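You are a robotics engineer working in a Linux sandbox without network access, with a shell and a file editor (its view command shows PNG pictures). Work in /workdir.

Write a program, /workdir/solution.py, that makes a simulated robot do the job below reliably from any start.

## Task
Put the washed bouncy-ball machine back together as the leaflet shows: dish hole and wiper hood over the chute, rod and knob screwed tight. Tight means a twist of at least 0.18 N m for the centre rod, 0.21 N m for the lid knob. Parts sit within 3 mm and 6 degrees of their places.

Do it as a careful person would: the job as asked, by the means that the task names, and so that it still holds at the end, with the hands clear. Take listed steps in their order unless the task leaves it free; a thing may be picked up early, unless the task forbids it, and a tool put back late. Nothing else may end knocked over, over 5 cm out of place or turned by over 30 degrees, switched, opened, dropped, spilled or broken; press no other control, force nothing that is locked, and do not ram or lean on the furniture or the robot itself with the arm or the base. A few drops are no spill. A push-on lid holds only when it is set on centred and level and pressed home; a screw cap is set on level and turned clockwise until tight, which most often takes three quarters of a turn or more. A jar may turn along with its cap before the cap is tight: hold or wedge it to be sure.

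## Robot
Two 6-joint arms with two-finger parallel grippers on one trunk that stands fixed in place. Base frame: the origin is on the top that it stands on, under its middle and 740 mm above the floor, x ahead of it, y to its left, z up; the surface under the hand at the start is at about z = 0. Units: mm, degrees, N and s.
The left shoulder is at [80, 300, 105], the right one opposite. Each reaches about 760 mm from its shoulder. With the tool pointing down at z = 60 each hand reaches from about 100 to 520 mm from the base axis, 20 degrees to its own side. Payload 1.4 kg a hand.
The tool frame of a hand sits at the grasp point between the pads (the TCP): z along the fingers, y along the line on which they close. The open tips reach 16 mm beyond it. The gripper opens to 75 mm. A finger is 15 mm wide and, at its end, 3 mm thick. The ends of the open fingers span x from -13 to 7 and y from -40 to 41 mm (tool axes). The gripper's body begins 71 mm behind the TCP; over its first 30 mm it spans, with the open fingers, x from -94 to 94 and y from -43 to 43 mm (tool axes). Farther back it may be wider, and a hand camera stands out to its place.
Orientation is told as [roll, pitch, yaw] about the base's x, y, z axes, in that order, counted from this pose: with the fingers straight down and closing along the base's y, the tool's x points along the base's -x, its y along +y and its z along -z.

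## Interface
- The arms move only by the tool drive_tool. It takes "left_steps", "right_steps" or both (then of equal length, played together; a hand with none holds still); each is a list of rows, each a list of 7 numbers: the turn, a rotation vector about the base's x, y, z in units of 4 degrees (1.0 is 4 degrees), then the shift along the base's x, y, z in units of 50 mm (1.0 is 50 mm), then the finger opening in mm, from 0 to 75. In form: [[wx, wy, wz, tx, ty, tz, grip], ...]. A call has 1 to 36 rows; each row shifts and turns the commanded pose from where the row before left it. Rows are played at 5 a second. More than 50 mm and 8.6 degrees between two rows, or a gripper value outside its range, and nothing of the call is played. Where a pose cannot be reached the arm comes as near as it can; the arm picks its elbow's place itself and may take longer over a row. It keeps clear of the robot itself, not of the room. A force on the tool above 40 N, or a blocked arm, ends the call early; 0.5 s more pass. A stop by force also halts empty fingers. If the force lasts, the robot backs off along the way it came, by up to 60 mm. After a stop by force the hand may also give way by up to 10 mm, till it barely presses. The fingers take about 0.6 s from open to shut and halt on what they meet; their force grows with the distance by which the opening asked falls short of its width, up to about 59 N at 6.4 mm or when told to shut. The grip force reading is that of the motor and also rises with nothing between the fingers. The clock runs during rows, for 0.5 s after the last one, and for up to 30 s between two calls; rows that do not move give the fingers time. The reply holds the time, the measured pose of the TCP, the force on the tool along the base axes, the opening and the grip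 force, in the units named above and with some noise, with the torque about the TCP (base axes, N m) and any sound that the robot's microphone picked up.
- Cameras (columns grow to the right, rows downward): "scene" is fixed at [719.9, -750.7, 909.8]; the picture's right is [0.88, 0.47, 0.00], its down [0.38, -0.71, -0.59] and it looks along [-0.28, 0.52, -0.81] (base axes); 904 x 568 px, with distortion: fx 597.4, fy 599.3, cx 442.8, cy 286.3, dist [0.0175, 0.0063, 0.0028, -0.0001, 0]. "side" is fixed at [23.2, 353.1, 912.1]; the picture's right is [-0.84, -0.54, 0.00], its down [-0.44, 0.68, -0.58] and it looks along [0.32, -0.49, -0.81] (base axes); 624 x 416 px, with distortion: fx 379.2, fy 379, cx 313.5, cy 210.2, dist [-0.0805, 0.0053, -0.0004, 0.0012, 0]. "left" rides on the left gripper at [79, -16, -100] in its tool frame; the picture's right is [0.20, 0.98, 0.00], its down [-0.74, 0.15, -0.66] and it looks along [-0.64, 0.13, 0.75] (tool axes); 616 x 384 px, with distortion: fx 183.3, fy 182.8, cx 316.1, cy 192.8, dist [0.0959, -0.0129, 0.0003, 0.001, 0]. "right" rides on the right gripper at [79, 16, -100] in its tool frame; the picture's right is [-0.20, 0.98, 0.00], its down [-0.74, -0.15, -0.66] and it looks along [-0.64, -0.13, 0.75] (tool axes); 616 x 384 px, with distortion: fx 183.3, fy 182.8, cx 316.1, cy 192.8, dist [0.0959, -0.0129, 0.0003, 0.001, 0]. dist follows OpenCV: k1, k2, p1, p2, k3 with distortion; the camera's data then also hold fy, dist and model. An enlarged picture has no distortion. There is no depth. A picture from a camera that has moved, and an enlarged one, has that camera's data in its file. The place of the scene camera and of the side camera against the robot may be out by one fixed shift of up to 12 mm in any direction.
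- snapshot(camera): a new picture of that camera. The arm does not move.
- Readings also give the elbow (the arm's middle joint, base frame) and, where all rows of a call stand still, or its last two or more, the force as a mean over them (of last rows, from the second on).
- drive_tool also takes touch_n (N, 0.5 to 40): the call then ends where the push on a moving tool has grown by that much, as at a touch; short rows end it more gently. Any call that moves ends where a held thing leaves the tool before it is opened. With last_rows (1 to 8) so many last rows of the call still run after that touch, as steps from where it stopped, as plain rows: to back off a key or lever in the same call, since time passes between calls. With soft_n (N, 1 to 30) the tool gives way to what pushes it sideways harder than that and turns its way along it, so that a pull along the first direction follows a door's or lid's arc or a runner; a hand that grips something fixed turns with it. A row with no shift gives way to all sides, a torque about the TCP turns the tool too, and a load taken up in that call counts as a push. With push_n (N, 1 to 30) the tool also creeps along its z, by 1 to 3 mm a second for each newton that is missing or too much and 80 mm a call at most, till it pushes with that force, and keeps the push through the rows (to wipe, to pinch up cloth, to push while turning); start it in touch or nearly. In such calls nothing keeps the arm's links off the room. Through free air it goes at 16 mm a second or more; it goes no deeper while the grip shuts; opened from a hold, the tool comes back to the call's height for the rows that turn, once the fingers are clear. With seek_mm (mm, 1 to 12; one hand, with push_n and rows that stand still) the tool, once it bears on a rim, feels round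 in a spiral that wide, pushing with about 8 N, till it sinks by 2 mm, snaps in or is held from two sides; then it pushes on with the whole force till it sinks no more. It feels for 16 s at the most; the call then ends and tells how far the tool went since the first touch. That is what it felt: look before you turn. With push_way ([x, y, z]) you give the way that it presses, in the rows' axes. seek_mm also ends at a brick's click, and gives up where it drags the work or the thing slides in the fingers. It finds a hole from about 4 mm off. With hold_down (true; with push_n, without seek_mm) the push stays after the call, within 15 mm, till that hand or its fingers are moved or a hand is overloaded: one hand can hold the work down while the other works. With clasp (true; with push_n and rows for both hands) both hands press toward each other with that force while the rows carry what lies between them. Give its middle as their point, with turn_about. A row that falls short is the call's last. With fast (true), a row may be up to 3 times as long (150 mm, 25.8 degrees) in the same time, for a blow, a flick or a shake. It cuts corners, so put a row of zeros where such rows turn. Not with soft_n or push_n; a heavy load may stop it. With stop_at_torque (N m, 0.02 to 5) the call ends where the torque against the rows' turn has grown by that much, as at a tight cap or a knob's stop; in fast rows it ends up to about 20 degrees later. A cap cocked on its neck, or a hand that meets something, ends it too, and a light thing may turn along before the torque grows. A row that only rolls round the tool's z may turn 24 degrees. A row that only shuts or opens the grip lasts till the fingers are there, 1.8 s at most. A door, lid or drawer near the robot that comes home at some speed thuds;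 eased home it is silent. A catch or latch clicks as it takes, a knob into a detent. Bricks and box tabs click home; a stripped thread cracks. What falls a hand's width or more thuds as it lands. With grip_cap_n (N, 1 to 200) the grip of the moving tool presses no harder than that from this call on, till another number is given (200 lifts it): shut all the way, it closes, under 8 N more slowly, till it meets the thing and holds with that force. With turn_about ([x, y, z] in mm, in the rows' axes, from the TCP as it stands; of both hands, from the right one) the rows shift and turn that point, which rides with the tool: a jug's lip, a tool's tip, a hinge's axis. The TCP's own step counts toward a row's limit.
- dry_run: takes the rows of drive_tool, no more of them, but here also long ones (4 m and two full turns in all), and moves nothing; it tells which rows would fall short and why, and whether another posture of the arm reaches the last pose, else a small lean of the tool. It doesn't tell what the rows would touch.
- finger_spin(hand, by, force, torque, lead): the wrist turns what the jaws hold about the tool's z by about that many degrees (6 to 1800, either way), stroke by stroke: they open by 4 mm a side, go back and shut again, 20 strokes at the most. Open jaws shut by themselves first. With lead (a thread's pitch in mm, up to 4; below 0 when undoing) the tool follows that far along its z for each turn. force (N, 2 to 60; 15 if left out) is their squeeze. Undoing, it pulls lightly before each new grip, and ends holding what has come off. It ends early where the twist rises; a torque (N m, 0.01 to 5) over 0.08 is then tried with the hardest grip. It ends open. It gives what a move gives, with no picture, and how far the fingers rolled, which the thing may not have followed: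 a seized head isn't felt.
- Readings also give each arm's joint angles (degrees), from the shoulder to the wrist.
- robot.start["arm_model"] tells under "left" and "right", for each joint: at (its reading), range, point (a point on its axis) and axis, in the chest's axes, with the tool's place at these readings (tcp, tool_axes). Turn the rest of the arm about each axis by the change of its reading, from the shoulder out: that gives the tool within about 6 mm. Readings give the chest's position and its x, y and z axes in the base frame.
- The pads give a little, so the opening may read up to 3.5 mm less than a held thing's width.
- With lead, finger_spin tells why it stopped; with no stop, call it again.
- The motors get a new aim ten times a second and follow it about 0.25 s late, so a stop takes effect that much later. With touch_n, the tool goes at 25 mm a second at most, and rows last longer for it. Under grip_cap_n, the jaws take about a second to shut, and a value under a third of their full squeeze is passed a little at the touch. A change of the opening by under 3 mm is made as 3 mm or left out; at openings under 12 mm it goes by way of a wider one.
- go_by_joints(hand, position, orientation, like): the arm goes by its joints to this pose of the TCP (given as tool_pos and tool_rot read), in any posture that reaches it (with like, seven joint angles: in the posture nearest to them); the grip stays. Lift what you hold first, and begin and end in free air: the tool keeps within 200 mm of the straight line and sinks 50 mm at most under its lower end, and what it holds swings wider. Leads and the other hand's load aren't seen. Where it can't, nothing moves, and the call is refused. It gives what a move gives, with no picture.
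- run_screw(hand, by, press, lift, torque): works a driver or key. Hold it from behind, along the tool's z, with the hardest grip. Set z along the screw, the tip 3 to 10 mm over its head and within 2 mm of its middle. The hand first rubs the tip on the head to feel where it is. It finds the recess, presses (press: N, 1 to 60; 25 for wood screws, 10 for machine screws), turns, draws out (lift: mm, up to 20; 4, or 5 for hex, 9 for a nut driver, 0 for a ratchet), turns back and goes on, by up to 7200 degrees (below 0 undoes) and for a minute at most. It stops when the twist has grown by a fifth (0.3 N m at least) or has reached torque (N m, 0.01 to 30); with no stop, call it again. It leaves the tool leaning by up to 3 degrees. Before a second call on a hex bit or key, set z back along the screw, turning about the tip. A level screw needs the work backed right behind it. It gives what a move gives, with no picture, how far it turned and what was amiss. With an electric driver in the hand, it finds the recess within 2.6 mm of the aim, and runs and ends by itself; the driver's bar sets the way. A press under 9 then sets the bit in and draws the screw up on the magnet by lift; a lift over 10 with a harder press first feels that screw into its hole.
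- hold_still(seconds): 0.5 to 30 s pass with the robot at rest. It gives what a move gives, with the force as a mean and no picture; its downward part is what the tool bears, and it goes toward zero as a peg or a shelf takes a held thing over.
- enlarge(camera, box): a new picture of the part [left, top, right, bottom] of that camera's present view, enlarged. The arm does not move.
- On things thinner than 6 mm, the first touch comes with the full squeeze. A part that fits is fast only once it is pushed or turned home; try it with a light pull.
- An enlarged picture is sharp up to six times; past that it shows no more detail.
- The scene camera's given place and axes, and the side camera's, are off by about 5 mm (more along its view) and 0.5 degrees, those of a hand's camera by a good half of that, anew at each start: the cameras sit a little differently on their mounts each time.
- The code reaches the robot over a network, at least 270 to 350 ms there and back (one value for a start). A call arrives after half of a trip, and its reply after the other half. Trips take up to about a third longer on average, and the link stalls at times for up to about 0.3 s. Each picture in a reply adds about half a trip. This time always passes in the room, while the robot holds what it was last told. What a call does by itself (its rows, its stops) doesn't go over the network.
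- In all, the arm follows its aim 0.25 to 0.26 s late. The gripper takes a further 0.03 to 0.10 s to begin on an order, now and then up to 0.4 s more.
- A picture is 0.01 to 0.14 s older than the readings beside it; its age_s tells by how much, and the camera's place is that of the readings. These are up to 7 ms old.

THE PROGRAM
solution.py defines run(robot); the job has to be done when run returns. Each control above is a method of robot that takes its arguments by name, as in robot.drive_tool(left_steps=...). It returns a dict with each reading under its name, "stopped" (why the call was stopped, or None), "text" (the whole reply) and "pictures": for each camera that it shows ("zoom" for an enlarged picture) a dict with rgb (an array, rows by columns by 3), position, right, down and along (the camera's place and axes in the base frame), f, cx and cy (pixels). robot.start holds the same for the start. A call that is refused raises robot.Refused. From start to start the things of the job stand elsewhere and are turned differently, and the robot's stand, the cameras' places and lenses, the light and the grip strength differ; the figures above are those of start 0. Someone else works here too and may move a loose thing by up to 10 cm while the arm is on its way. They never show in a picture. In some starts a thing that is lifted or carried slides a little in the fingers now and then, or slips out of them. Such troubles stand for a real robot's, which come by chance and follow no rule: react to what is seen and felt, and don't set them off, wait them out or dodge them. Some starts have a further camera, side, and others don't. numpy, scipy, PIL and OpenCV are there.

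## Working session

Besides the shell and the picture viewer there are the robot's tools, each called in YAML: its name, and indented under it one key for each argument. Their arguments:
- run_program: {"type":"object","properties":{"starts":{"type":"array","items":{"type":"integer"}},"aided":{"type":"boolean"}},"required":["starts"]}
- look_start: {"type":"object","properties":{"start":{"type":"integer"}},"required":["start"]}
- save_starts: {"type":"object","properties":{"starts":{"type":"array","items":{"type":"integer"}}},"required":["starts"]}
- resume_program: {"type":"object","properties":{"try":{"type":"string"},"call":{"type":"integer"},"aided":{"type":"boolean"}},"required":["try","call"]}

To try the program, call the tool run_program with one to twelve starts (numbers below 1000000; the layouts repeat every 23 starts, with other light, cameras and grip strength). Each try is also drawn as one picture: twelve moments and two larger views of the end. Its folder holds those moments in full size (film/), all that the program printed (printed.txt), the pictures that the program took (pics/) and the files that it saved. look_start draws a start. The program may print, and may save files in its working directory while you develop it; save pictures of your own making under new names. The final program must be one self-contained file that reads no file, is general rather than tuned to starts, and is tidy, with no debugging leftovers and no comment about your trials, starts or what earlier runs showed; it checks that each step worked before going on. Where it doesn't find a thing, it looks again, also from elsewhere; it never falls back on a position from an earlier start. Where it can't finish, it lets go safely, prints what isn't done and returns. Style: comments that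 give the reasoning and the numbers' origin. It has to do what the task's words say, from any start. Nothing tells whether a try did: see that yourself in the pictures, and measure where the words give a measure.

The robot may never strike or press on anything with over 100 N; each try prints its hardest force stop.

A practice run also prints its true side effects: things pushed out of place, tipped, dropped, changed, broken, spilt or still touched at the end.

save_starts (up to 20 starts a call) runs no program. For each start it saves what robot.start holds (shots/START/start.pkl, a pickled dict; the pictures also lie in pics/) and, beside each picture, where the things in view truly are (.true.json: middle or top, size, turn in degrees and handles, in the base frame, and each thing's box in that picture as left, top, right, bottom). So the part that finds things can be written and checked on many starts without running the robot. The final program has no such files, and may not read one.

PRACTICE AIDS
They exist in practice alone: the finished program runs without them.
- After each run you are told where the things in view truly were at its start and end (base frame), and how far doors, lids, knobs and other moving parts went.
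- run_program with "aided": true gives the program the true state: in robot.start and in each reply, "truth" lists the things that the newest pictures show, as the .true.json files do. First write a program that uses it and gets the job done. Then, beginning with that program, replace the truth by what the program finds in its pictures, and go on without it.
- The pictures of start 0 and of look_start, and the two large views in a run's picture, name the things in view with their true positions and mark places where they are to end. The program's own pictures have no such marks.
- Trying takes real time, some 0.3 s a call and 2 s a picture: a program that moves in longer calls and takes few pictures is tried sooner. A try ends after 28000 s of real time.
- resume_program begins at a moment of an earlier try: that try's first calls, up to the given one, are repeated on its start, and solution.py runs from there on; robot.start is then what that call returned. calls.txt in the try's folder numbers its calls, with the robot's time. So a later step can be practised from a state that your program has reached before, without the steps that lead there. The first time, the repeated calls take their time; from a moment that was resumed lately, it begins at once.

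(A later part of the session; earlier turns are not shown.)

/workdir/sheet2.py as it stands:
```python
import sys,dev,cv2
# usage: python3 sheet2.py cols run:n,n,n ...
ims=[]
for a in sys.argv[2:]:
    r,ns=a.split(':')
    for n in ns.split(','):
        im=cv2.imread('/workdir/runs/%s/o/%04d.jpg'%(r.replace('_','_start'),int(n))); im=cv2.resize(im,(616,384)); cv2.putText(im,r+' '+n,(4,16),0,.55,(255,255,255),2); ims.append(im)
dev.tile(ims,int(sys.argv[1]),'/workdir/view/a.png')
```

run_program:
  starts: [35,36,37,38,39,40,41,42,43,44,45]
  aided: true

```text
start 35: the program ran to its end; ended at 645 s after 806 calls; force stops 0; side effects: none; picture: runs/022_start35/film.png
truly, at the start (base frame, mm): machine foot middle [337.0, -86.0, 82.0], turned -90.0 degrees; coin cup middle [361.0, 104.0, 18.0], turned 154.0 degrees; ball chute middle [275.0, 91.0, 17.0], turned 74.0 degrees; machine body middle [522.0, -58.0, 50.0], turned -95.0 degrees; coin mechanism middle [96.0, 107.0, 27.0], turned 82.0 degrees; hopper dish middle [253.0, 255.0, 19.0], turned 96.0 degrees; pocket wheel middle [245.0, -344.0, 12.0], turned 60.0 degrees; wiper plate middle [424.0, -236.0, 12.0], turned 137.0 degrees; clear globe middle [465.0, -459.0, 50.0], turned -165.0 degrees; machine lid middle [158.0, -530.0, 16.0], turned 48.0 degrees; centre rod middle [518.0, -256.0, 58.0], turned -81.0 degrees; lid knob middle [322.0, -467.0, 10.0], turned -136.0 degrees; ball machine leaflet middle [659.0, -393.0, 133.0], turned -91.0 degrees; sealed jar of bouncy balls middle [670.0, 280.0, 61.0], turned -90.0 degrees
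truly, at the end (base frame, mm): machine foot middle [337.0, -86.0, 82.0], turned -90.0 degrees; coin cup middle [136.0, -114.0, 18.0], turned -61.0 degrees; ball chute middle [275.0, 91.0, 17.0], turned 74.0 degrees; machine body middle [522.0, -58.0, 50.0], turned -95.0 degrees; coin mechanism middle [96.0, 107.0, 27.0], turned 82.0 degrees; hopper dish middle [253.0, 255.0, 19.0], turned 96.0 degrees; pocket wheel middle [245.0, -344.0, 12.0], turned 60.0 degrees; wiper plate middle [424.0, -236.0, 12.0], turned 137.0 degrees; clear globe middle [465.0, -459.0, 50.0], turned -165.0 degrees; machine lid middle [158.0, -530.0, 16.0], turned 48.0 degrees; centre rod middle [518.0, -256.0, 58.0], turned -81.0 degrees; lid knob middle [322.0, -467.0, 10.0], turned -136.0 degrees
ERR <run_path>.Trouble: the cup never gets to its place

start 36: the program ran to its end; ended at 602 s after 319 calls; force stops 0; side effects: none; picture: runs/022_start36/film.png
truly, at the start (base frame, mm): machine foot middle [233.0, 350.0, 82.0], turned 92.0 degrees; coin cup middle [195.0, 212.0, 18.0], turned 135.0 degrees; ball chute middle [377.0, 509.0, 17.0], turned -87.0 degrees; machine body middle [501.0, 352.0, 50.0], turned -168.0 degrees; coin mechanism middle [363.0, 317.0, 27.0], turned -106.0 degrees; hopper dish middle [90.0, 562.0, 19.0], turned 35.0 degrees; pocket wheel middle [208.0, 70.0, 12.0], turned 95.0 degrees; wiper plate middle [329.0, 195.0, 12.0], turned -119.0 degrees; clear globe middle [355.0, -151.0, 50.0], turned -177.0 degrees; machine lid middle [154.0, -105.0, 16.0], turned 65.0 degrees; centre rod middle [438.0, 70.0, 58.0], turned -97.0 degrees; lid knob middle [303.0, 90.0, 10.0], turned -43.0 degrees; ball machine leaflet middle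 [596.0, -7.0, 133.0], turned -89.0 degrees; red toy fish middle [270.0, -615.0, 20.0], turned -65.0 degrees
truly, at the end (base frame, mm): machine foot middle [233.0, 350.0, 82.0], turned 92.0 degrees; coin cup middle [195.0, 349.0, 30.0], turned -87.0 degrees; ball chute middle [270.0, 352.0, 29.0], turned 93.0 degrees; machine body middle [225.0, 350.0, 62.0], turned 92.0 degrees; coin mechanism middle [363.0, 317.0, 27.0], turned -106.0 degrees; hopper dish middle [90.0, 562.0, 19.0], turned 35.0 degrees; pocket wheel middle [208.0, 70.0, 12.0], turned 95.0 degrees; wiper plate middle [329.0, 195.0, 12.0], turned -119.0 degrees; clear globe middle [355.0, -151.0, 50.0], turned -177.0 degrees; machine lid middle [154.0, -105.0, 16.0], turned 65.0 degrees; centre rod middle [438.0, 70.0, 58.0], turned -97.0 degrees; lid knob middle [303.0, 90.0, 10.0], turned -43.0 degrees; red toy fish middle [270.0, -615.0, 20.0], turned -65.0 degrees
ERR <run_path>.Trouble: no grasp reaches both the mechanism and its seat

start 37: the program ran to its end; ended at 244 s after 150 calls; force stops 0; side effects: none; picture: runs/022_start37/film.png
truly, at the start (base frame, mm): machine foot middle [357.0, 13.0, 82.0], turned 85.0 degrees; coin cup middle [254.0, 182.0, 18.0], turned 50.0 degrees; ball chute middle [516.0, 6.0, 17.0], turned -41.0 degrees; machine body middle [509.0, 301.0, 50.0], turned 92.0 degrees; coin mechanism middle [485.0, 168.0, 27.0], turned -154.0 degrees; hopper dish middle [222.0, 326.0, 19.0], turned -35.0 degrees; pocket wheel middle [165.0, -14.0, 12.0], turned 53.0 degrees; wiper plate middle [196.0, -154.0, 12.0], turned -58.0 degrees; clear globe middle [455.0, -426.0, 50.0], turned -8.0 degrees; machine lid middle [281.0,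 -307.0, 16.0], turned 137.0 degrees; centre rod middle [454.0, -174.0, 58.0], turned -114.0 degrees; lid knob middle [546.0, 86.0, 10.0], turned -175.0 degrees; ball machine leaflet middle [640.0, -328.0, 133.0], turned -90.0 degrees; sealed jar of bouncy balls middle [670.0, 380.0, 61.0], turned -90.0 degrees
truly, at the end (base frame, mm): machine foot middle [357.0, 13.0, 82.0], turned 85.0 degrees; coin cup middle [321.0, 17.0, 30.0], turned -95.0 degrees; ball chute middle [516.0, 6.0, 17.0], turned -41.0 degrees; machine body middle [509.0, 301.0, 50.0], turned 92.0 degrees; coin mechanism middle [485.0, 168.0, 27.0], turned -154.0 degrees; hopper dish middle [222.0, 326.0, 19.0], turned -35.0 degrees; pocket wheel middle [165.0, -14.0, 12.0], turned 53.0 degrees; wiper plate middle [196.0, -154.0, 12.0], turned -58.0 degrees; clear globe middle [455.0, -426.0, 50.0], turned -8.0 degrees; machine lid middle [281.0, -307.0, 16.0], turned 137.0 degrees; centre rod middle [454.0, -174.0, 58.0], turned -114.0 degrees; lid knob middle [546.0, 86.0, 10.0], turned -175.0 degrees
ERR <run_path>.Trouble: no grasp reaches both the chute and its seat

start 38: the program ran to its end; ended at 838 s after 434 calls; force stops 0; side effects: none; picture: runs/022_start38/film.png
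truly, at the start (base frame, mm): machine foot middle [311.0, -196.0, 82.0], turned -125.0 degrees; coin cup middle [237.0, -9.0, 18.0], turned 98.0 degrees; ball chute middle [442.0, -315.0, 17.0], turned 144.0 degrees; machine body middle [388.0, 197.0, 50.0], turned 68.0 degrees; coin mechanism middle [353.0, 37.0, 27.0], turned -77.0 degrees; hopper dish middle [173.0, 116.0, 19.0], turned -155.0 degrees; pocket wheel middle [484.0, -64.0, 12.0], turned -113.0 degrees; wiper plate middle [619.0, -219.0, 12.0], turned -90.0 degrees; clear globe middle [733.0, -410.0, 50.0], turned 12.0 degrees; machine lid middle [479.0, -528.0, 16.0], turned 157.0 degrees; centre rod middle [516.0, -194.0, 58.0], turned -66.0 degrees; lid knob middle [511.0, 62.0, 10.0], turned 25.0 degrees; sealed jar of bouncy balls middle [346.0, 389.0, 61.0], turned -45.0 degrees; ball machine leaflet middle [809.0, -96.0, 133.0], turned -45.0 degrees
truly, at the end (base frame, mm): machine foot middle [311.0, -196.0, 82.0], turned -125.0 degrees; coin cup middle [341.0, -217.0, 30.0], turned 55.0 degrees; ball chute middle [280.0, -174.0, 29.0], turned -125.0 degrees; machine body middle [318.0, -201.0, 62.0], turned -125.0 degrees; coin mechanism middle [272.0, -169.0, 83.0], turned -125.0 degrees; hopper dish middle [318.0, -201.0, 124.0], turned -125.0 degrees; pocket wheel middle [318.0, -201.0, 128.0], turned -124.0 degrees; wiper plate middle [619.0, -219.0, 12.0], turned -90.0 degrees; clear globe middle [733.0, -410.0, 50.0], turned 12.0 degrees; machine lid middle [479.0, -528.0, 16.0], turned 157.0 degrees; centre rod middle [516.0, -194.0, 58.0], turned -66.0 degrees; lid knob middle [511.0, 62.0, 10.0], turned 25.0 degrees; sealed jar of bouncy balls middle [346.0, 389.0, 61.0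], turned -45.0 degrees
ERR <run_path>.Trouble: no grasp reaches both the wiper and its seat

start 39: the program ran to its end; ended at 540 s after 392 calls; force stops 0; side effects: bm cup is still touched; picture: runs/022_start39/film.png
truly, at the start (base frame, mm): machine foot middle [344.0, -49.0, 82.0], turned 100.0 degrees; coin cup middle [375.0, 96.0, 18.0], turned -21.0 degrees; ball chute middle [555.0, 93.0, 17.0], turned 143.0 degrees; machine body middle [538.0, 237.0, 50.0], turned 103.0 degrees; coin mechanism middle [516.0, -1.0, 27.0], turned 152.0 degrees; hopper dish middle [205.0, 129.0, 19.0], turned 72.0 degrees; pocket wheel middle [234.0, -283.0, 12.0], turned -94.0 degrees; wiper plate middle [369.0, -270.0, 12.0], turned 156.0 degrees; clear globe middle [370.0, -565.0, 50.0], turned -109.0 degrees; machine lid middle [143.0, -496.0, 16.0], turned 43.0 degrees; centre rod middle [498.0, -279.0, 58.0], turned -87.0 degrees; lid knob middle [268.0, -432.0, 10.0], turned -95.0 degrees; ball machine leaflet middle [644.0, -347.0, 133.0], turned -92.0 degrees; sealed jar of bouncy balls middle [670.0, 280.0, 61.0], turned -90.0 degrees
truly, at the end (base frame, mm): machine foot middle [263.0, -74.0, 82.0], turned 101.0 degrees; coin cup middle [247.0, -122.0, 218.0], turned 101.0 degrees; ball chute middle [555.0, 93.0, 17.0], turned 143.0 degrees; machine body middle [538.0, 237.0, 50.0], turned 103.0 degrees; coin mechanism middle [516.0, -1.0, 27.0], turned 152.0 degrees; hopper dish middle [205.0, 129.0, 19.0], turned 72.0 degrees; pocket wheel middle [234.0, -283.0, 12.0], turned -94.0 degrees; wiper plate middle [369.0, -270.0, 12.0], turned 156.0 degrees; clear globe middle [370.0, -565.0, 50.0], turned -109.0 degrees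; machine lid middle [143.0, -496.0, 16.0], turned 43.0 degrees; centre rod middle [498.0, -279.0, 58.0], turned -87.0 degrees; lid knob middle [268.0, -432.0, 10.0], turned -95.0 degrees
ERR <run_path>.Trouble: the cup never gets to its place

start 40: the program ran to its end; ended at 411 s after 417 calls; force stops 0; side effects: none; picture: runs/022_start40/film.png
truly, at the start (base frame, mm): machine foot middle [261.0, 23.0, 82.0], turned 180.0 degrees; coin cup middle [535.0, 80.0, 18.0], turned -7.0 degrees; ball chute middle [508.0, -3.0, 17.0], turned 59.0 degrees; machine body middle [448.0, 326.0, 50.0], turned 91.0 degrees; coin mechanism middle [199.0, 238.0, 27.0], turned -5.0 degrees; hopper dish middle [188.0, 378.0, 19.0], turned -3.0 degrees; pocket wheel middle [240.0, -162.0, 12.0], turned -95.0 degrees; wiper plate middle [485.0, -125.0, 12.0], turned -82.0 degrees; clear globe middle [432.0, -462.0, 50.0], turned 13.0 degrees; machine lid middle [235.0, -348.0, 16.0], turned 49.0 degrees; centre rod middle [363.0, -238.0, 58.0], turned -76.0 degrees; lid knob middle [351.0, 149.0, 10.0], turned 121.0 degrees; ball machine leaflet middle [661.0, -297.0, 133.0], turned -89.0 degrees; sealed jar of bouncy balls middle [670.0, 380.0, 61.0], turned -90.0 degrees
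truly, at the end (base frame, mm): machine foot middle [261.0, 23.0, 82.0], turned 180.0 degrees; coin cup middle [123.0, -83.0, 18.0], turned -149.0 degrees; ball chute middle [508.0, -3.0, 17.0], turned 59.0 degrees; machine body middle [448.0, 326.0, 50.0], turned 91.0 degrees; coin mechanism middle [199.0, 238.0, 27.0], turned -5.0 degrees; hopper dish middle [188.0, 378.0, 19.0], turned -3.0 degrees; pocket wheel middle [240.0, -162.0, 12.0], turned -95.0 degrees; wiper plate middle [485.0, -125.0, 12.0], turned -82.0 degrees; clear globe middle [432.0, -462.0, 50.0], turned 13.0 degrees; machine lid middle [235.0, -348.0, 16.0], turned 49.0 degrees; centre rod middle [363.0, -238.0, 58.0], turned -76.0 degrees; lid knob middle [351.0, 149.0, 10.0], turned 121.0 degrees
ERR <run_path>.Trouble: the cup never gets to its place

start 41: the program ran to its end; ended at 2604 s after 1231 calls; force stops 0; side effects: bm knob is still touched; picture: runs/022_start41/film.png
truly, at the start (base frame, mm): machine foot middle [297.0, -220.0, 82.0], turned -90.0 degrees; coin cup middle [374.0, -76.0, 18.0], turned 33.0 degrees; ball chute middle [129.0, -221.0, 17.0], turned -72.0 degrees; machine body middle [529.0, 0.0, 50.0], turned 158.0 degrees; coin mechanism middle [239.0, -99.0, 27.0], turned -23.0 degrees; hopper dish middle [148.0, 127.0, 19.0], turned 91.0 degrees; pocket wheel middle [501.0, -238.0, 12.0], turned 180.0 degrees; wiper plate middle [410.0, -383.0, 12.0], turned -66.0 degrees; clear globe middle [183.0, -604.0, 50.0], turned 124.0 degrees; machine lid middle [232.0, -381.0, 16.0], turned -5.0 degrees; centre rod middle [339.0, -534.0, 58.0], turned -77.0 degrees; lid knob middle [412.0, -457.0, 10.0], turned -86.0 degrees;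 sealed jar of bouncy balls middle [670.0, 180.0, 61.0], turned -90.0 degrees; ball machine leaflet middle [620.0, -570.0, 133.0], turned -85.0 degrees; red tape gun middle [229.0, 654.0, 29.0], turned 10.0 degrees
truly, at the end (base frame, mm): machine foot middle [296.0, -220.0, 82.0], turned -90.0 degrees; coin cup middle [333.0, -219.0, 30.0], turned 91.0 degrees; ball chute middle [259.0, -220.0, 29.0], turned -90.0 degrees; machine body middle [304.0, -219.0, 62.0], turned -90.0 degrees; coin mechanism middle [249.0, -220.0, 83.0], turned -90.0 degrees; hopper dish middle [304.0, -220.0, 124.0], turned -90.0 degrees; pocket wheel middle [304.0, -220.0, 128.0], turned -89.0 degrees; wiper plate middle [300.0, -219.0, 141.0], turned -94.0 degrees; clear globe middle [304.0, -220.0, 181.0], turned -105.0 degrees; machine lid middle [305.0, -220.0, 240.0], turned -16.0 degrees; centre rod middle [304.0, -220.0, 211.0], turned -156.0 degrees; lid knob middle [308.0, -219.0, 309.0], turned -37.0 degrees; red tape gun middle [229.0, 654.0, 29.0], turned 10.0 degrees
ERR <run_path>.Trouble: out of the right arm's reach

start 42: the program ran to its end; ended at 559 s after 282 calls; force stops 0; side effects: bm body is still touched; picture: runs/022_start42/film.png
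truly, at the start (base frame, mm): machine foot middle [330.0, -131.0, 82.0], turned 98.0 degrees; coin cup middle [582.0, -129.0, 18.0], turned -52.0 degrees; ball chute middle [252.0, 6.0, 17.0], turned 12.0 degrees; machine body middle [478.0, 108.0, 50.0], turned -51.0 degrees; coin mechanism middle [151.0, 9.0, 27.0], turned 126.0 degrees; hopper dish middle [301.0, 130.0, 19.0], turned -93.0 degrees; pocket wheel middle [213.0, -365.0, 12.0], turned -94.0 degrees; wiper plate middle [396.0, -270.0, 12.0], turned 77.0 degrees; clear globe middle [401.0, -523.0, 50.0], turned -67.0 degrees; machine lid middle [172.0, -519.0, 16.0], turned 26.0 degrees; centre rod middle [441.0, -355.0, 58.0], turned -63.0 degrees; lid knob middle [462.0, -33.0, 10.0], turned -32.0 degrees; ball machine leaflet middle [610.0, -415.0, 133.0], turned -91.0 degrees; sealed jar of bouncy balls middle [670.0, 280.0, 61.0], turned -90.0 degrees
truly, at the end (base frame, mm): machine foot middle [330.0, -131.0, 82.0], turned 98.0 degrees; coin cup middle [294.0, -136.0, 30.0], turned -81.0 degrees; ball chute middle [367.0, -125.0, 29.0], turned 98.0 degrees; machine body middle [147.0, -135.0, 72.0], turned 171.0 degrees; coin mechanism middle [151.0, 9.0, 27.0], turned 126.0 degrees; hopper dish middle [301.0, 130.0, 19.0], turned -93.0 degrees; pocket wheel middle [213.0, -365.0, 12.0], turned -94.0 degrees; wiper plate middle [396.0, -270.0, 12.0], turned 77.0 degrees; clear globe middle [401.0, -523.0, 50.0], turned -67.0 degrees; machine lid middle [172.0, -519.0, 16.0], turned 26.0 degrees; centre rod middle [441.0, -355.0, 58.0], turned -63.0 degrees; lid knob middle [462.0, -33.0, 10.0], turned -32.0 degrees
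ERR RuntimeError: tumbled body

start 43: the program ran to its end; ended at 728 s after 594 calls; force stops 0; side effects: none; picture: runs/022_start43/film.png
truly, at the start (base frame, mm): machine foot middle [273.0, -102.0, 82.0], turned 83.0 degrees; coin cup middle [426.0, -160.0, 18.0], turned 80.0 degrees; ball chute middle [472.0, -29.0, 17.0], turned 42.0 degrees; machine body middle [402.0, 333.0, 50.0], turned -139.0 degrees; coin mechanism middle [464.0, 150.0, 27.0], turned 140.0 degrees; hopper dish middle [294.0, 113.0, 19.0], turned 74.0 degrees; pocket wheel middle [230.0, -282.0, 12.0], turned -93.0 degrees; wiper plate middle [343.0, -310.0, 12.0], turned -25.0 degrees; clear globe middle [297.0, -513.0, 50.0], turned -102.0 degrees; machine lid middle [84.0, -489.0, 16.0], turned 14.0 degrees; centre rod middle [472.0, -400.0, 58.0], turned -92.0 degrees; lid knob middle [570.0, 41.0, 10.0], turned -163.0 degrees; ball machine leaflet middle [640.0, -332.0, 133.0], turned -93.0 degrees; sealed jar of bouncy balls middle [670.0, 280.0, 61.0], turned -90.0 degrees
truly, at the end (base frame, mm): machine foot middle [272.0, -102.0, 82.0], turned 83.0 degrees; coin cup middle [236.0, -98.0, 30.0], turned 83.0 degrees; ball chute middle [121.0, 73.0, 17.0], turned 60.0 degrees; machine body middle [402.0, 333.0, 50.0], turned -139.0 degrees; coin mechanism middle [464.0, 150.0, 27.0], turned 140.0 degrees; hopper dish middle [294.0, 113.0, 19.0], turned 74.0 degrees; pocket wheel middle [230.0, -282.0, 12.0], turned -93.0 degrees; wiper plate middle [343.0, -310.0, 12.0], turned -25.0 degrees; clear globe middle [297.0, -513.0, 50.0], turned -102.0 degrees; machine lid middle [84.0, -489.0, 16.0], turned 14.0 degrees; centre rod middle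 [472.0, -400.0, 58.0], turned -92.0 degrees; lid knob middle [570.0, 41.0, 10.0], turned -163.0 degrees
ERR <run_path>.Trouble: the chute never gets to its place

start 44: the program ran to its end; ended at 2584 s after 1251 calls; force stops 0; side effects: bm knob is still touched; picture: runs/022_start44/film.png
truly, at the start (base frame, mm): machine foot middle [270.0, -91.0, 82.0], turned -104.0 degrees; coin cup middle [409.0, -98.0, 18.0], turned -99.0 degrees; ball chute middle [538.0, -76.0, 17.0], turned -162.0 degrees; machine body middle [486.0, 273.0, 50.0], turned 170.0 degrees; coin mechanism middle [477.0, 90.0, 27.0], turned 90.0 degrees; hopper dish middle [171.0, 121.0, 19.0], turned -150.0 degrees; pocket wheel middle [302.0, -281.0, 12.0], turned -126.0 degrees; wiper plate middle [480.0, -203.0, 12.0], turned -85.0 degrees; clear globe middle [449.0, -491.0, 50.0], turned 67.0 degrees; machine lid middle [209.0, -468.0, 16.0], turned -8.0 degrees; centre rod middle [454.0, -309.0, 58.0], turned -116.0 degrees; lid knob middle [327.0, -388.0, 10.0], turned -107.0 degrees; ball machine leaflet middle [662.0, -381.0, 133.0], turned -90.0 degrees; sealed jar of bouncy balls middle [670.0, 280.0, 61.0], turned -90.0 degrees
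truly, at the end (base frame, mm): machine foot middle [269.0, -91.0, 82.0], turned -105.0 degrees; coin cup middle [305.0, -100.0, 30.0], turned -105.0 degrees; ball chute middle [233.0, -81.0, 29.0], turned -104.0 degrees; machine body middle [277.0, -93.0, 62.0], turned -105.0 degrees; coin mechanism middle [224.0, -79.0, 83.0], turned -105.0 degrees; hopper dish middle [277.0, -93.0, 124.0], turned -105.0 degrees; pocket wheel middle [277.0, -93.0, 128.0], turned -105.0 degrees; wiper plate middle [273.0, -92.0, 141.0], turned -110.0 degrees; clear globe middle [278.0, -93.0, 181.0], turned -162.0 degrees; machine lid middle [278.0, -92.0, 240.0], turned 123.0 degrees; centre rod middle [277.0, -93.0, 211.0], turned 67.0 degrees; lid knob middle [252.0, -117.0, 308.0], turned -31.0 degrees
ERR <run_path>.Trouble: out of the right arm's reach

start 45: the program ran to its end; ended at 322 s after 323 calls; force stops 0; side effects: bm cup is still touched; picture: runs/022_start45/film.png
truly, at the start (base frame, mm): machine foot middle [302.0, 194.0, 82.0], turned -94.0 degrees; coin cup middle [188.0, 315.0, 18.0], turned 24.0 degrees; ball chute middle [453.0, 247.0, 17.0], turned 178.0 degrees; machine body middle [490.0, 515.0, 50.0], turned -144.0 degrees; coin mechanism middle [557.0, 167.0, 27.0], turned 168.0 degrees; hopper dish middle [95.0, 487.0, 19.0], turned 156.0 degrees; pocket wheel middle [178.0, 41.0, 12.0], turned 171.0 degrees; wiper plate middle [162.0, 185.0, 12.0], turned -158.0 degrees; clear globe middle [332.0, -63.0, 50.0], turned 75.0 degrees; machine lid middle [217.0, -218.0, 16.0], turned 90.0 degrees; centre rod middle [477.0, -93.0, 58.0], turned -75.0 degrees; lid knob middle [549.0, 225.0, 10.0], turned -89.0 degrees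; ball machine leaflet middle [622.0, -185.0, 133.0], turned -94.0 degrees; sealed jar of bouncy balls middle [670.0, 580.0, 61.0], turned -90.0 degrees
truly, at the end (base frame, mm): machine foot middle [302.0, 194.0, 82.0], turned -94.0 degrees; coin cup middle [348.0, 187.0, 203.0], turned 85.0 degrees; ball chute middle [453.0, 247.0, 17.0], turned 178.0 degrees; machine body middle [490.0, 515.0, 50.0], turned -144.0 degrees; coin mechanism middle [557.0, 167.0, 27.0], turned 168.0 degrees; hopper dish middle [95.0, 487.0, 19.0], turned 156.0 degrees; pocket wheel middle [178.0, 41.0, 12.0], turned 171.0 degrees; wiper plate middle [162.0, 185.0, 12.0], turned -158.0 degrees; clear globe middle [332.0, -63.0, 50.0], turned 75.0 degrees; machine lid middle [217.0, -218.0, 16.0], turned 90.0 degrees; centre rod middle [477.0, -93.0, 58.0], turned -75.0 degrees; lid knob middle [549.0, 225.0, 10.0], turned -89.0 degrees
ERR <run_path>.Trouble: the cup never gets to its place
```

```bash
cd /workdir; for s in 35 39 40 43 45; do echo "=== $s"; grep -E '^(>>|!!|<<|==|   leg|   moved)|!!' runs/022_start$s/log.txt | cut -c1-220 | head -24; done
```

```text
=== 35
 see #81 left 3.2s glob 0.69/987 err[-0.1 -0.6 -0. ] yaw0.0 tilt0.1/0.0; whee 0.77/627; chut 0.64/332; foot 0.72/696; body 0.78/682; rod 0.85/235; jar 0.54/528; cup 0.82/350; lid 0.83/440; wipe 0.67/361; knob 0.63/169; l
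== state start at call 88
>> plan #88 cup
   leg left lean 10 low 17 w 56 to [ 135. -120.]
>> pick #88 cup
>> approach #88 left  cup
>> put_down #102 cup
>> approach #102 left  
>> plan #120 cup
   leg right lean -20 low 22 w 27.8 to seat
>> pick #125 cup
>> approach #125 right  cup
 see #128 right 0.4s whee!! 0.31/445; glob!! 0.19/171; lid!! 0.33/190; knob!! 0.29/139; jar!! 0.42/112 
 see #129 right 0.2s whee!! 0.25/434 err[-0.8 -0.9  0.3] yaw0.4 tilt0.0/0.0 
 see #130 right 0.1s glob!! 0.12/184 err[-0.2 -0.8  0. ] yaw-0.0 tilt0.2/0.0 
 see #131 right 0.2s lid!! 0.21/209 err[-1.  -1.4 -0.1] yaw0.0 tilt0.0/0.0 
 see #132 right 0.2s knob!! 0.24/157 err[-0.5 -0.2 -0.5] yaw-2.0 tilt0.0/0.0 
>> FIND(truth) wheel
   moved by [ 0.76  0.91 -0.4 ] {'name': 'pocket wheel', 'centre': [245.0, -344.0, 12.0], 'size': [102.0, 102.0, 24.0], 'yaw': 60.0, 'tilt': 0, 'foot_top_z': [0.0, 25.0], 'n': 136}
>> FIND(truth) globe
   moved by [ 0.36  0.73 -0.  ] {'name': 'clear globe', 'centre': [465.0, -459.0, 50.0], 'size': [114.0, 114.0, 100.0], 'yaw': -165.0, 'tilt': 0, 'foot_top_z': [0.0, 100.0], 'n': 140}
>> FIND(truth) lid
   moved by [1.03 1.34 0.08] {'name': 'machine lid', 'centre': [158.0, -530.0, 16.0], 'size': [123.0, 123.0, 32.0], 'yaw': 48.0, 'tilt': 0, 'foot_top_z': [0.0, 32.0], 'n': 144}
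>> FIND(truth) knob
=== 39
 see #76 side 2.3s glob 0.66/1000 err[-1.5 -0.2 -0. ] yaw-0.0 tilt0.1/0.0; cup 0.75/472; lid 0.83/610; whee 0.82/549; rod 0.86/255; foot 0.78/626; wipe 0.65/455; chut 0.84/306; leaf 0.88/502; body 0.72/485; mech 0.67/424
 see #79 left 2.1s chut 0.72/410 err[ 1.2 -0.7 -0.6] yaw0.0 tilt0.0/0.0; body 0.75/670; jar!! 0.47/485 
 see #81 left 3.7s glob 0.70/979 err[-1.1 -0.5 -0.1] yaw-0.0 tilt0.1/0.0; whee 0.76/622; foot 0.74/714; chut 0.80/427; body 0.77/668; wipe 0.72/455; cup 0.79/472; lid 0.88/268; rod 0.64/219; jar!! 0.38/474; mech 0.75/451
== state start at call 88
>> plan #88 cup
   leg left lean -20 low 24 w 56 to seat
>> pick #88 cup
>> approach #88 left  cup
>> insert #100 cup
>> approach #100 left  foot
 see #105 left 0.5s foot!! 0.15/512 TRUE [  4.6 -86.8 191.1] yaw -2 tilt 21 (#105) BELIEF [-13.5  -7.5 194.6   0.1  -8.1  18.9]
>> FIND(truth) foot
   moved by [-80.58 -25.35   0.14] {'name': 'machine foot', 'centre': [263.0, -75.0, 82.0], 'size': [140.0, 156.0, 164.0], 'yaw': 101.0, 'tilt': 0, 'foot_top_z': [0.0, 164.0], 'n': 109}
!! TROUBLE in approach: Moved('foot')
>> plan #109 cup
   leg left lean -20 low 24 w 56 to seat
>> insert #109 cup
>> approach #109 left  foot
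!! TROUBLE in insert: Trouble("the left hand can't be lined up")
>> recover #128 cup
>> plan #132 cup
   leg left lean -20 low 24 w 56 to seat
>> insert #132 cup
>> approach #132 left  foot
=== 40
 see #87 right 3.4s cup 0.67/470 err[ 1.7 -0.4 -0.4] yaw-1.7 tilt0.1/0.0; chut 0.69/432; rod 0.69/255; glob!! 0.23/429; body 0.75/573; wipe 0.78/427; foot 0.72/558; dish!! 0.38/455; jar 0.40/118; leaf 0.45/336; mech 0.72
== state start at call 88
>> plan #88 cup
   leg left lean 28 low 22 w 27.8 to [120. -90.]
>> pick #88 cup
>> approach #88 left  cup
 see #91 left 0.2s body!! 0.19/183; wipe 0.50/174; jar 0.46/504 
>> put_down #101 cup
>> approach #101 left  
>> plan #117 cup
   leg right lean 44 low 17 w 56 to seat
>> pick #120 cup
>> approach #120 right  cup
 see #123 right 0.4s foot!! 0.22/352; body!! 0.35/499; mech!! 0.37/302; dish!! 0.29/361; knob!! 0.18/168 
 see #124 right 0.5s foot!! 0.24/386 err[-0.1 18.2  0. ] yaw-4.2 tilt0.1/0.0 
 see #125 right 0.4s body!! 0.28/443 err[ 4.9  1.7 -0. ] yaw-0.7 tilt0.2/0.0 
 see #126 right 0.2s mech!! 0.42/385 err[14.7 18.   0.1] yaw-2.3 tilt0.0/0.0 
 see #127 right 0.3s dish!! 0.24/347 err[-0.7 -0.6 -0. ] yaw0.1 tilt0.0/0.0 
 see #128 right 0.2s knob!! 0.14/168 err[ 5.8  8.3 -0.1] yaw-4.6 tilt0.0/0.0 
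>> FIND(truth) foot
   moved by [  0.74 -18.06   0.24] {'name': 'machine foot', 'centre': [261.0, 23.0, 82.0], 'size': [140.0, 156.0, 164.0], 'yaw': 180.0, 'tilt': 0, 'foot_top_z': [0.0, 164.0], 'n': 132}
>> FIND(truth) body
   moved by [-5.06 -1.63  0.02] {'name': 'machine body', 'centre': [448.0, 326.0, 50.0], 'size': [112.0, 112.0, 100.0], 'yaw': 91.0, 'tilt': 0, 'foot_top_z': [0.0, 100.0], 'n': 136}
>> FIND(truth) mechanism
=== 43
 see #79 left 2.3s body 0.73/705 err[-0.   1.8  0. ] yaw-0.6 tilt0.0/0.0; jar!! 0.49/527; knob 0.65/164; mech 0.73/424 
 see #81 left 2.9s glob 0.63/990 err[-0.6 -1.4  0. ] yaw0.0 tilt0.1/0.0; cup 0.61/470; whee 0.74/624; foot 0.74/715; body 0.79/656; rod 0.79/253; chut 0.62/372; jar!! 0.41/527; dish 0.66/463; mech 0.61/458; leaf 0.79/438
== state start at call 88
>> plan #88 cup
   leg left lean 44 low 17 w 56 to seat
>> pick #88 cup
>> approach #88 left  cup
 see #91 left 0.3s jar!! 0.42/499 
>> insert #102 cup
>> approach #102 left  foot
 see #106 left 0.3s glob 0.48/69; jar!! 0.40/495 
>> sway #119 cup   
>> sway #130 cup   
>> sway #133 cup   
>> sway #134 cup   
>> sway #150 cup   
>> sway #152 cup   
>> sway #170 cup   
>> sway #172 cup   
!! TROUBLE in insert: Trouble("the cup doesn't go in")
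>> recover #176 cup
>> plan #180 cup
   leg left lean 44 low 17 w 56 to seat
>> insert #181 cup
=== 45
 see #81 left 2.6s glob 0.62/1000 err[-1.1 -0.8  0. ] yaw0.0 tilt0.1/0.0; chut!! 0.31/441; rod 0.83/236; lid 0.76/584; jar!! 0.14/390; mech 0.60/480; leaf 0.48/466; foot 0.74/394; knob!! 0.27/156; body!! 0.22/242 
== state start at call 88
>> plan #88 cup
   leg left lean -10 low 22 w 27.8 to seat
>> pick #89 cup
>> approach #89 left  cup
 see #92 left 0.6s foot!! 0.25/457; cup!! 0.16/119; chut!! 0.26/366; mech 0.48/469; dish!! 0.29/262; knob!! 0.24/166; leaf!! 0.15/308; jar 0.46/342 
 see #93 left 0.3s foot!! 0.38/552 err[-0.   0.4  0.2] yaw-0.7 tilt0.1/0.0 
>> FIND(truth) foot
   moved by [ 0.02 -0.17  0.06] {'name': 'machine foot', 'centre': [302.0, 194.0, 82.0], 'size': [140.0, 156.0, 164.0], 'yaw': -94.0, 'tilt': 0, 'foot_top_z': [0.0, 164.0], 'n': 101}
!! TROUBLE in approach: Moved('a part')
>> plan #101 cup
   leg left lean -10 low 22 w 27.8 to seat
>> pick #101 cup
>> approach #101 left  cup
>> insert #113 cup
>> approach #113 left  foot
 see #117 left 0.5s body!! 0.18/99; mech!! 0.39/493; whee!! 0.20/352; wipe!! 0.40/438; jar!! 0.25/446 
 see #118 left 0.1s body!! 0.21/95 err[ 0.1 -0.9  0. ] yaw-0.2 tilt0.1/0.0 
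>> FIND(truth) body
   moved by [-0.2   0.73 -0.04] {'name': 'machine body', 'centre': [490.0, 515.0, 50.0], 'size': [112.0, 112.0, 100.0], 'yaw': -144.0, 'tilt': 0, 'foot_top_z': [0.0, 100.0], 'n': 125}
!! TROUBLE in approach: Moved('a part')
>> plan #125 cup
   leg left lean -10 low 22 w 27.8 to seat
```

```bash
cd /workdir; for s in 35 40 45 39; do echo "=== $s"; grep -E '^ see' runs/022_start$s/log.txt | cut -c1-330 | head -14; done
```

```text
=== 35
 see #75 scene 2.3s glob 0.65/1000 err[-0.2  0.   0. ] yaw-0.0 tilt0.0/0.0; whee 0.82/634; lid 0.83/613; chut 0.83/423; body 0.82/679; rod 0.85/257; foot 0.76/632; wipe 0.72/489; leaf 0.74/573; jar 0.53/539; dish 0.74/480; cup 0.89/308; knob 0.68/162 
 see #76 side 2.4s glob 0.68/1000 err[-0.5 -0.6  0. ] yaw-0.0 tilt0.0/0.0; whee 0.83/632; foot 0.79/747; chut 0.82/337; lid 0.84/605; body 0.75/671; rod 0.76/255; wipe 0.69/467; jar 0.55/537; cup 0.89/339; leaf 0.83/530; knob 0.77/172; dish 0.73/300; mech 0.59/102 
 see #77 left 0.1s left 0.79/294  
 see #79 left 0.6s jar 0.57/532 ; body 0.97/49 
 see #81 left 3.2s glob 0.69/987 err[-0.1 -0.6 -0. ] yaw0.0 tilt0.1/0.0; whee 0.77/627; chut 0.64/332; foot 0.72/696; body 0.78/682; rod 0.85/235; jar 0.54/528; cup 0.82/350; lid 0.83/440; wipe 0.67/361; knob 0.63/169; leaf 0.79/332; dish!! 0.33/52 
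 see #83 right 0.1s righ 0.77/294  
 see #85 right 0.8s glob 0.60/1000 err[-0.2 -0.8  0. ] yaw-0.0 tilt0.1/0.0; rod 0.85/254; wipe 0.77/132; knob 0.80/173; leaf 0.89/344; body 0.85/180; lid 0.99/78 
 see #87 right 1.5s glob 0.61/691 err[-0.2 -0.8  0. ] yaw-0.0 tilt0.2/0.0; cup 0.77/472; chut 0.77/441; foot 0.74/648; body 0.78/658; rod 0.84/255; wipe 0.73/455; dish 0.73/519; leaf 0.94/249; jar 0.53/249 
 see #90 left 0.1s cup 0.95/388 err[-0.3  0.9 -0.5] yaw0.4 tilt0.1/0.0 
 see #91 left 0.2s jar 0.49/139 
 see #93 left 0.1s cup 0.97/388 err[-0.3  0.9 -0.5] yaw0.6 tilt0.1/0.0 
 see #95 left 0.2s cup 0.97/388 err[-0.3  0.9 -0.5] yaw0.6 tilt0.1/0.0 
 see #97 left 0.1s cup 0.97/384 err[-0.3  0.9 -0.5] yaw0.7 tilt0.1/0.0 
 see #99 left 0.0s cup 0.98/384 err[-0.3  1.  -0.5] yaw0.7 tilt0.1/0.0 
=== 40
 see #75 scene 1.8s cup 0.84/472 err[-0.1 -0.8 -0.1] yaw0.7 tilt0.0/0.0; whee 0.81/627; foot 0.81/688; body 0.78/657; rod 0.80/254; jar 0.57/534; dish 0.74/527; lid 0.87/393; knob 0.69/156; mech 0.77/322; glob 0.68/385; chut 0.63/81; leaf 0.76/294 
 see #76 side 2.6s glob 0.64/1000 err[-3.1  2.7 -0.1] yaw0.0 tilt0.0/0.0; cup 0.79/472; chut 0.63/442; whee 0.73/619; foot 0.71/748; body 0.76/710; rod 0.56/257; lid 0.82/408; dish 0.67/509; wipe 0.84/363; knob 0.84/174; mech 0.64/420; leaf 0.74/328; jar 0.64/178 
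 see #77 left 0.1s left 0.82/294  
 see #79 left 3.0s cup 0.81/327 err[-8.9 -1.8 -0.1] yaw-2.0 tilt0.0/0.0; body 0.76/624; jar 0.58/376 
 see #81 left 1.9s glob 0.68/959 err[-3.1  2.3 -0. ] yaw-0.0 tilt0.1/0.0; cup 0.83/472; whee 0.84/624; body 0.75/689; lid 0.79/585; rod 0.81/252; chut 0.72/374; foot 0.79/525; wipe 0.71/460; jar 0.48/508; leaf 0.73/462; knob 0.70/169 
 see #83 right 0.1s righ 0.73/294  
 see #85 right 0.6s glob 0.54/1000 err[-2.8  3.1 -0. ] yaw0.0 tilt0.1/0.0; wipe 0.85/30; leaf 0.88/353 
 see #87 right 3.4s cup 0.67/470 err[ 1.7 -0.4 -0.4] yaw-1.7 tilt0.1/0.0; chut 0.69/432; rod 0.69/255; glob!! 0.23/429; body 0.75/573; wipe 0.78/427; foot 0.72/558; dish!! 0.38/455; jar 0.40/118; leaf 0.45/336; mech 0.72/311; knob 0.67/93; whee!! 0.12/35 
 see #90 left 0.1s cup 0.93/350 err[ 1.4 -0.3 -0.3] yaw-0.7 tilt0.1/0.0 
 see #91 left 0.2s body!! 0.19/183; wipe 0.50/174; jar 0.46/504 
 see #92 left 0.2s body 0.91/132 err[ 5.4  1.9 -0.1] yaw-0.8 tilt0.2/0.0 
 see #94 left 0.1s cup 0.88/470 err[ 0.9 -0.2 -0.1] yaw-0.8 tilt0.1/0.0 
 see #96 left 0.1s cup 0.85/470 err[ 0.9 -0.2 -0.1] yaw-0.7 tilt0.1/0.0 
 see #98 left 0.1s cup 0.88/472 err[ 0.9 -0.1 -0.2] yaw-0.7 tilt0.0/0.0 
=== 45
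 see #75 scene 3.5s glob 0.66/1000 err[-1.  -0.2  0. ] yaw-0.0 tilt0.0/0.0; foot 0.78/777; whee 0.85/627; cup 0.83/470; chut 0.69/415; lid 0.83/591; body 0.79/665; rod 0.87/255; leaf 0.70/590; wipe 0.78/443; dish 0.72/520; knob 0.73/161; mech 0.79/386; jar 0.79/145 
 see #76 side 2.2s cup 0.77/472 err[-0.2  0.9 -0.1] yaw1.1 tilt0.0/0.0; chut 0.57/422; glob 0.67/714; body 0.85/701; foot 0.51/685; jar 0.60/533; dish 0.64/510; leaf 0.78/511; lid 0.63/362; knob 0.72/168; mech 0.61/388; rod 0.56/206; whee 0.83/133 
 see #77 left 0.1s left 0.81/294  
 see #79 left 2.3s chut 0.58/310 err[ 0.  -0.4 -0.6] yaw0.3 tilt0.0/0.0; body 0.76/476; mech 0.68/472; jar 0.48/420; knob 0.72/155; leaf 0.93/58 
 see #81 left 2.6s glob 0.62/1000 err[-1.1 -0.8  0. ] yaw0.0 tilt0.1/0.0; chut!! 0.31/441; rod 0.83/236; lid 0.76/584; jar!! 0.14/390; mech 0.60/480; leaf 0.48/466; foot 0.74/394; knob!! 0.27/156; body!! 0.22/242 
 see #83 right 0.1s righ 0.80/294  
 see #85 right 0.4s rod 0.88/212 err[ 2.   5.3 -0.6] yaw4.9 tilt0.1/0.0; leaf 0.97/222 
 see #87 right 2.2s glob 0.62/1000 err[-1.4 -1.3  0.2] yaw0.0 tilt0.1/0.0; cup 0.82/472; foot 0.79/727; chut 0.83/390; rod 0.83/255; wipe 0.78/455; body 0.84/558; whee 0.84/263; leaf 0.92/339; dish 0.69/159; mech 0.54/227; jar 0.59/174; knob 0.62/83 
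 see #91 left 0.1s cup 0.95/128 err[-0.1  1.1 -0.2] yaw-0.0 tilt0.0/0.0 
 see #92 left 0.6s foot!! 0.25/457; cup!! 0.16/119; chut!! 0.26/366; mech 0.48/469; dish!! 0.29/262; knob!! 0.24/166; leaf!! 0.15/308; jar 0.46/342 
 see #93 left 0.3s foot!! 0.38/552 err[-0.   0.4  0.2] yaw-0.7 tilt0.1/0.0 
 see #94 left 0.2s cup 0.88/127 err[ 3.5 -1.4 -0.2] yaw3.7 tilt0.0/0.0 
 see #95 left 0.4s chut 0.69/356 err[ 7.7 13.8 -0.5] yaw4.4 tilt0.2/0.0 
 see #96 left 0.3s dish 0.48/217 err[-7.  -8.2 -0.2] yaw3.3 tilt0.1/0.0 
=== 39
 see #75 scene 2.3s glob 0.61/1000 err[-1.2 -0.2 -0. ] yaw0.0 tilt0.0/0.0; cup 0.77/472; lid 0.79/613; whee 0.79/546; rod 0.85/255; wipe 0.62/460; foot 0.75/566; leaf 0.81/510; chut 0.77/304; body 0.74/404; knob 0.66/161; mech 0.64/395; dish 0.76/135; jar 0.63/65 
 see #76 side 2.3s glob 0.66/1000 err[-1.5 -0.2 -0. ] yaw-0.0 tilt0.1/0.0; cup 0.75/472; lid 0.83/610; whee 0.82/549; rod 0.86/255; foot 0.78/626; wipe 0.65/455; chut 0.84/306; leaf 0.88/502; body 0.72/485; mech 0.67/424; knob 0.62/160; jar!! 0.38/302; dish 0.67/58 
 see #77 left 0.1s left 0.81/294  
 see #79 left 2.1s chut 0.72/410 err[ 1.2 -0.7 -0.6] yaw0.0 tilt0.0/0.0; body 0.75/670; jar!! 0.47/485 
 see #81 left 3.7s glob 0.70/979 err[-1.1 -0.5 -0.1] yaw-0.0 tilt0.1/0.0; whee 0.76/622; foot 0.74/714; chut 0.80/427; body 0.77/668; wipe 0.72/455; cup 0.79/472; lid 0.88/268; rod 0.64/219; jar!! 0.38/474; mech 0.75/451; leaf 0.82/447; knob 0.68/168; dish 0.81/87 
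 see #83 right 0.1s righ 0.76/294  
 see #85 right 0.9s glob 0.55/1000 err[-0.7 -0.4 -0.1] yaw-0.0 tilt0.1/0.0; rod 0.85/255; leaf 0.93/342; wipe 0.87/90; knob 0.87/70 
 see #87 right 1.7s cup 0.81/472 err[ 0.2 -1.  -0. ] yaw-3.4 tilt0.0/0.0; foot 0.78/702; rod 0.87/255; chut 0.71/362; wipe 0.82/457; body 0.77/370; mech 0.57/406; dish 0.72/367; leaf 0.91/306; jar 0.55/197 
 see #90 left 0.4s cup 0.93/288 err[-0.6 -2.6 -0. ] yaw-0.1 tilt0.1/0.0 
 see #91 left 0.5s  
 see #93 left 0.1s cup 0.93/290 err[-0.9 -2.5 -0. ] yaw-0.1 tilt0.1/0.0 
 see #95 left 0.1s cup 0.93/290 err[-0.9 -2.4 -0. ] yaw-0.0 tilt0.0/0.0 
 see #97 left 0.2s cup 0.93/326 err[-1.4 -2.4 -0. ] yaw-0.1 tilt0.0/0.0 
 see #100 left 0.1s cup 0.91/312 err[-1.3 -3.   0. ] yaw-0.3 tilt0.5/1.0 
```

```bash
cd /workdir; sed -n '/>> plan #120/,/#136/p' runs/022_start35/log.txt | cut -c1-250 | head -40; python3 sheet2.py 2 022_35:127,128,129,130
```

```text
>> plan #120 cup
   leg right lean -20 low 22 w 27.8 to seat
  #121 t208 driv l n36  [154.1, 76.3, 450.7] F [1.4, -0.1, 0.2] M [-0.04, 0.0, 0.08] w 74.1  
  #122 t216 driv l n36  [104.3, 93.0, 119.2] F [0.7, 1.4, 3.0] M [0.13, -0.03, -0.04] w 74.1  
  #123 t217 driv l n4  [101.7, 82.6, 122.9] F [-0.3, -0.1, 1.5] M [0.07, -0.01, -0.01] w 74.1  
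  #124 t225 driv l n36  [159.9, 390.2, 354.0] F [1.7, -1.0, -3.3] M [0.0, -0.01, 0.07] w 74.1  
  #125 t227 driv l n5  [152.9, 392.6, 358.8] F [-0.6, 0.8, -1.2] M [0.0, -0.02, 0.01] w 74.1  
>> pick #125 cup
>> approach #125 right  cup
  #126 t234 driv r n27  [148.9, -139.5, 197.2] F [0.8, -1.1, 0.2] M [-0.01, 0.05, 0.0] w 46.1  
 see #127 right 0.3s cup 0.83/288 err[-4.1 -1.8 -0.1] yaw-0.6 tilt0.0/0.0 
 see #128 right 0.4s whee!! 0.31/445; glob!! 0.19/171; lid!! 0.33/190; knob!! 0.29/139; jar!! 0.42/112 
 see #129 right 0.2s whee!! 0.25/434 err[-0.8 -0.9  0.3] yaw0.4 tilt0.0/0.0 
 see #130 right 0.1s glob!! 0.12/184 err[-0.2 -0.8  0. ] yaw-0.0 tilt0.2/0.0 
 see #131 right 0.2s lid!! 0.21/209 err[-1.  -1.4 -0.1] yaw0.0 tilt0.0/0.0 
 see #132 right 0.2s knob!! 0.24/157 err[-0.5 -0.2 -0.5] yaw-2.0 tilt0.0/0.0 
>> FIND(truth) wheel
   moved by [ 0.76  0.91 -0.4 ] {'name': 'pocket wheel', 'centre': [245.0, -344.0, 12.0], 'size': [102.0, 102.0, 24.0], 'yaw': 60.0, 'tilt': 0, 'foot_top_z': [0.0, 25.0], 'n': 136}
>> FIND(truth) globe
   moved by [ 0.36  0.73 -0.  ] {'name': 'clear globe', 'centre': [465.0, -459.0, 50.0], 'size': [114.0, 114.0, 100.0], 'yaw': -165.0, 'tilt': 0, 'foot_top_z': [0.0, 100.0], 'n': 140}
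>> FIND(truth) lid
   moved by [1.03 1.34 0.08] {'name': 'machine lid', 'centre': [158.0, -530.0, 16.0], 'size': [123.0, 123.0, 32.0], 'yaw': 48.0, 'tilt': 0, 'foot_top_z': [0.0, 32.0], 'n': 144}
>> FIND(truth) knob
   moved by [0.55 0.19 0.53] {'name': 'lid knob', 'centre': [322.0, -467.0, 10.0], 'size': [32.0, 32.0, 20.0], 'yaw': -136.0, 'tilt': 0, 'foot_top_z': [0.0, 20.0], 'n': 148}
!! TROUBLE in approach: Moved('a part')
>> plan #148 cup
   leg right lean -20 low 22 w 27.8 to seat
  #149 t248 driv l n4  [152.6, 392.5, 359.1] F [-0.4, -0.5, -1.0] M [-0.01, 0.0, 0.06] w 74.1  
>> pick #149 cup
>> approach #149 right  cup
  #150 t250 driv r n4  [139.6, -131.0, 201.6] F [2.0, -3.5, 2.7] M [0.04, 0.0, 0.06] w 46.1  
 see #151 right 0.3s cup 0.79/288 err[-7.1 -2.3 -0.1] yaw-0.9 tilt0.1/0.0 
 see #152 right 0.5s foot!! 0.36/604; chut!! 0.38/440; body!! 0.36/673; dish 0.48/64; whee!! 0.28/545; lid!! 0.18/36; leaf 0.48/218; jar!! 0.31/104 
 see #153 right 0.6s foot 0.45/607 err[-13.1  -3.    0.2] yaw0.5 tilt0.1/0.0 
 see #154 right 0.3s chut 0.46/440 err[-6.4 -5.1 -0.8] yaw-2.5 tilt0.1/0.0 
 see #155 right 0.3s body!! 0.39/681 err[ 0.7  0.4 -0.2] yaw-0.0 tilt0.1/0.0 
 see #156 right 0.3s whee!! 0.17/559 err[ 0.   0.  -0.1] yaw0.0 tilt0.0/0.0 
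 see #157 right 0.2s lid!! 0.17/127 err[0. 0. 0.] yaw0.0 tilt0.0/0.0 
>> FIND(truth) body
   moved by [-0.65 -0.5   0.15] {'name': 'machine body', 'centre': [522.0, -58.0, 50.0], 'size': [112.0, 112.0, 100.0], 'yaw': -95.0, 'tilt': 0, 'foot_top_z': [0.0, 100.0], 'n': 161}
```

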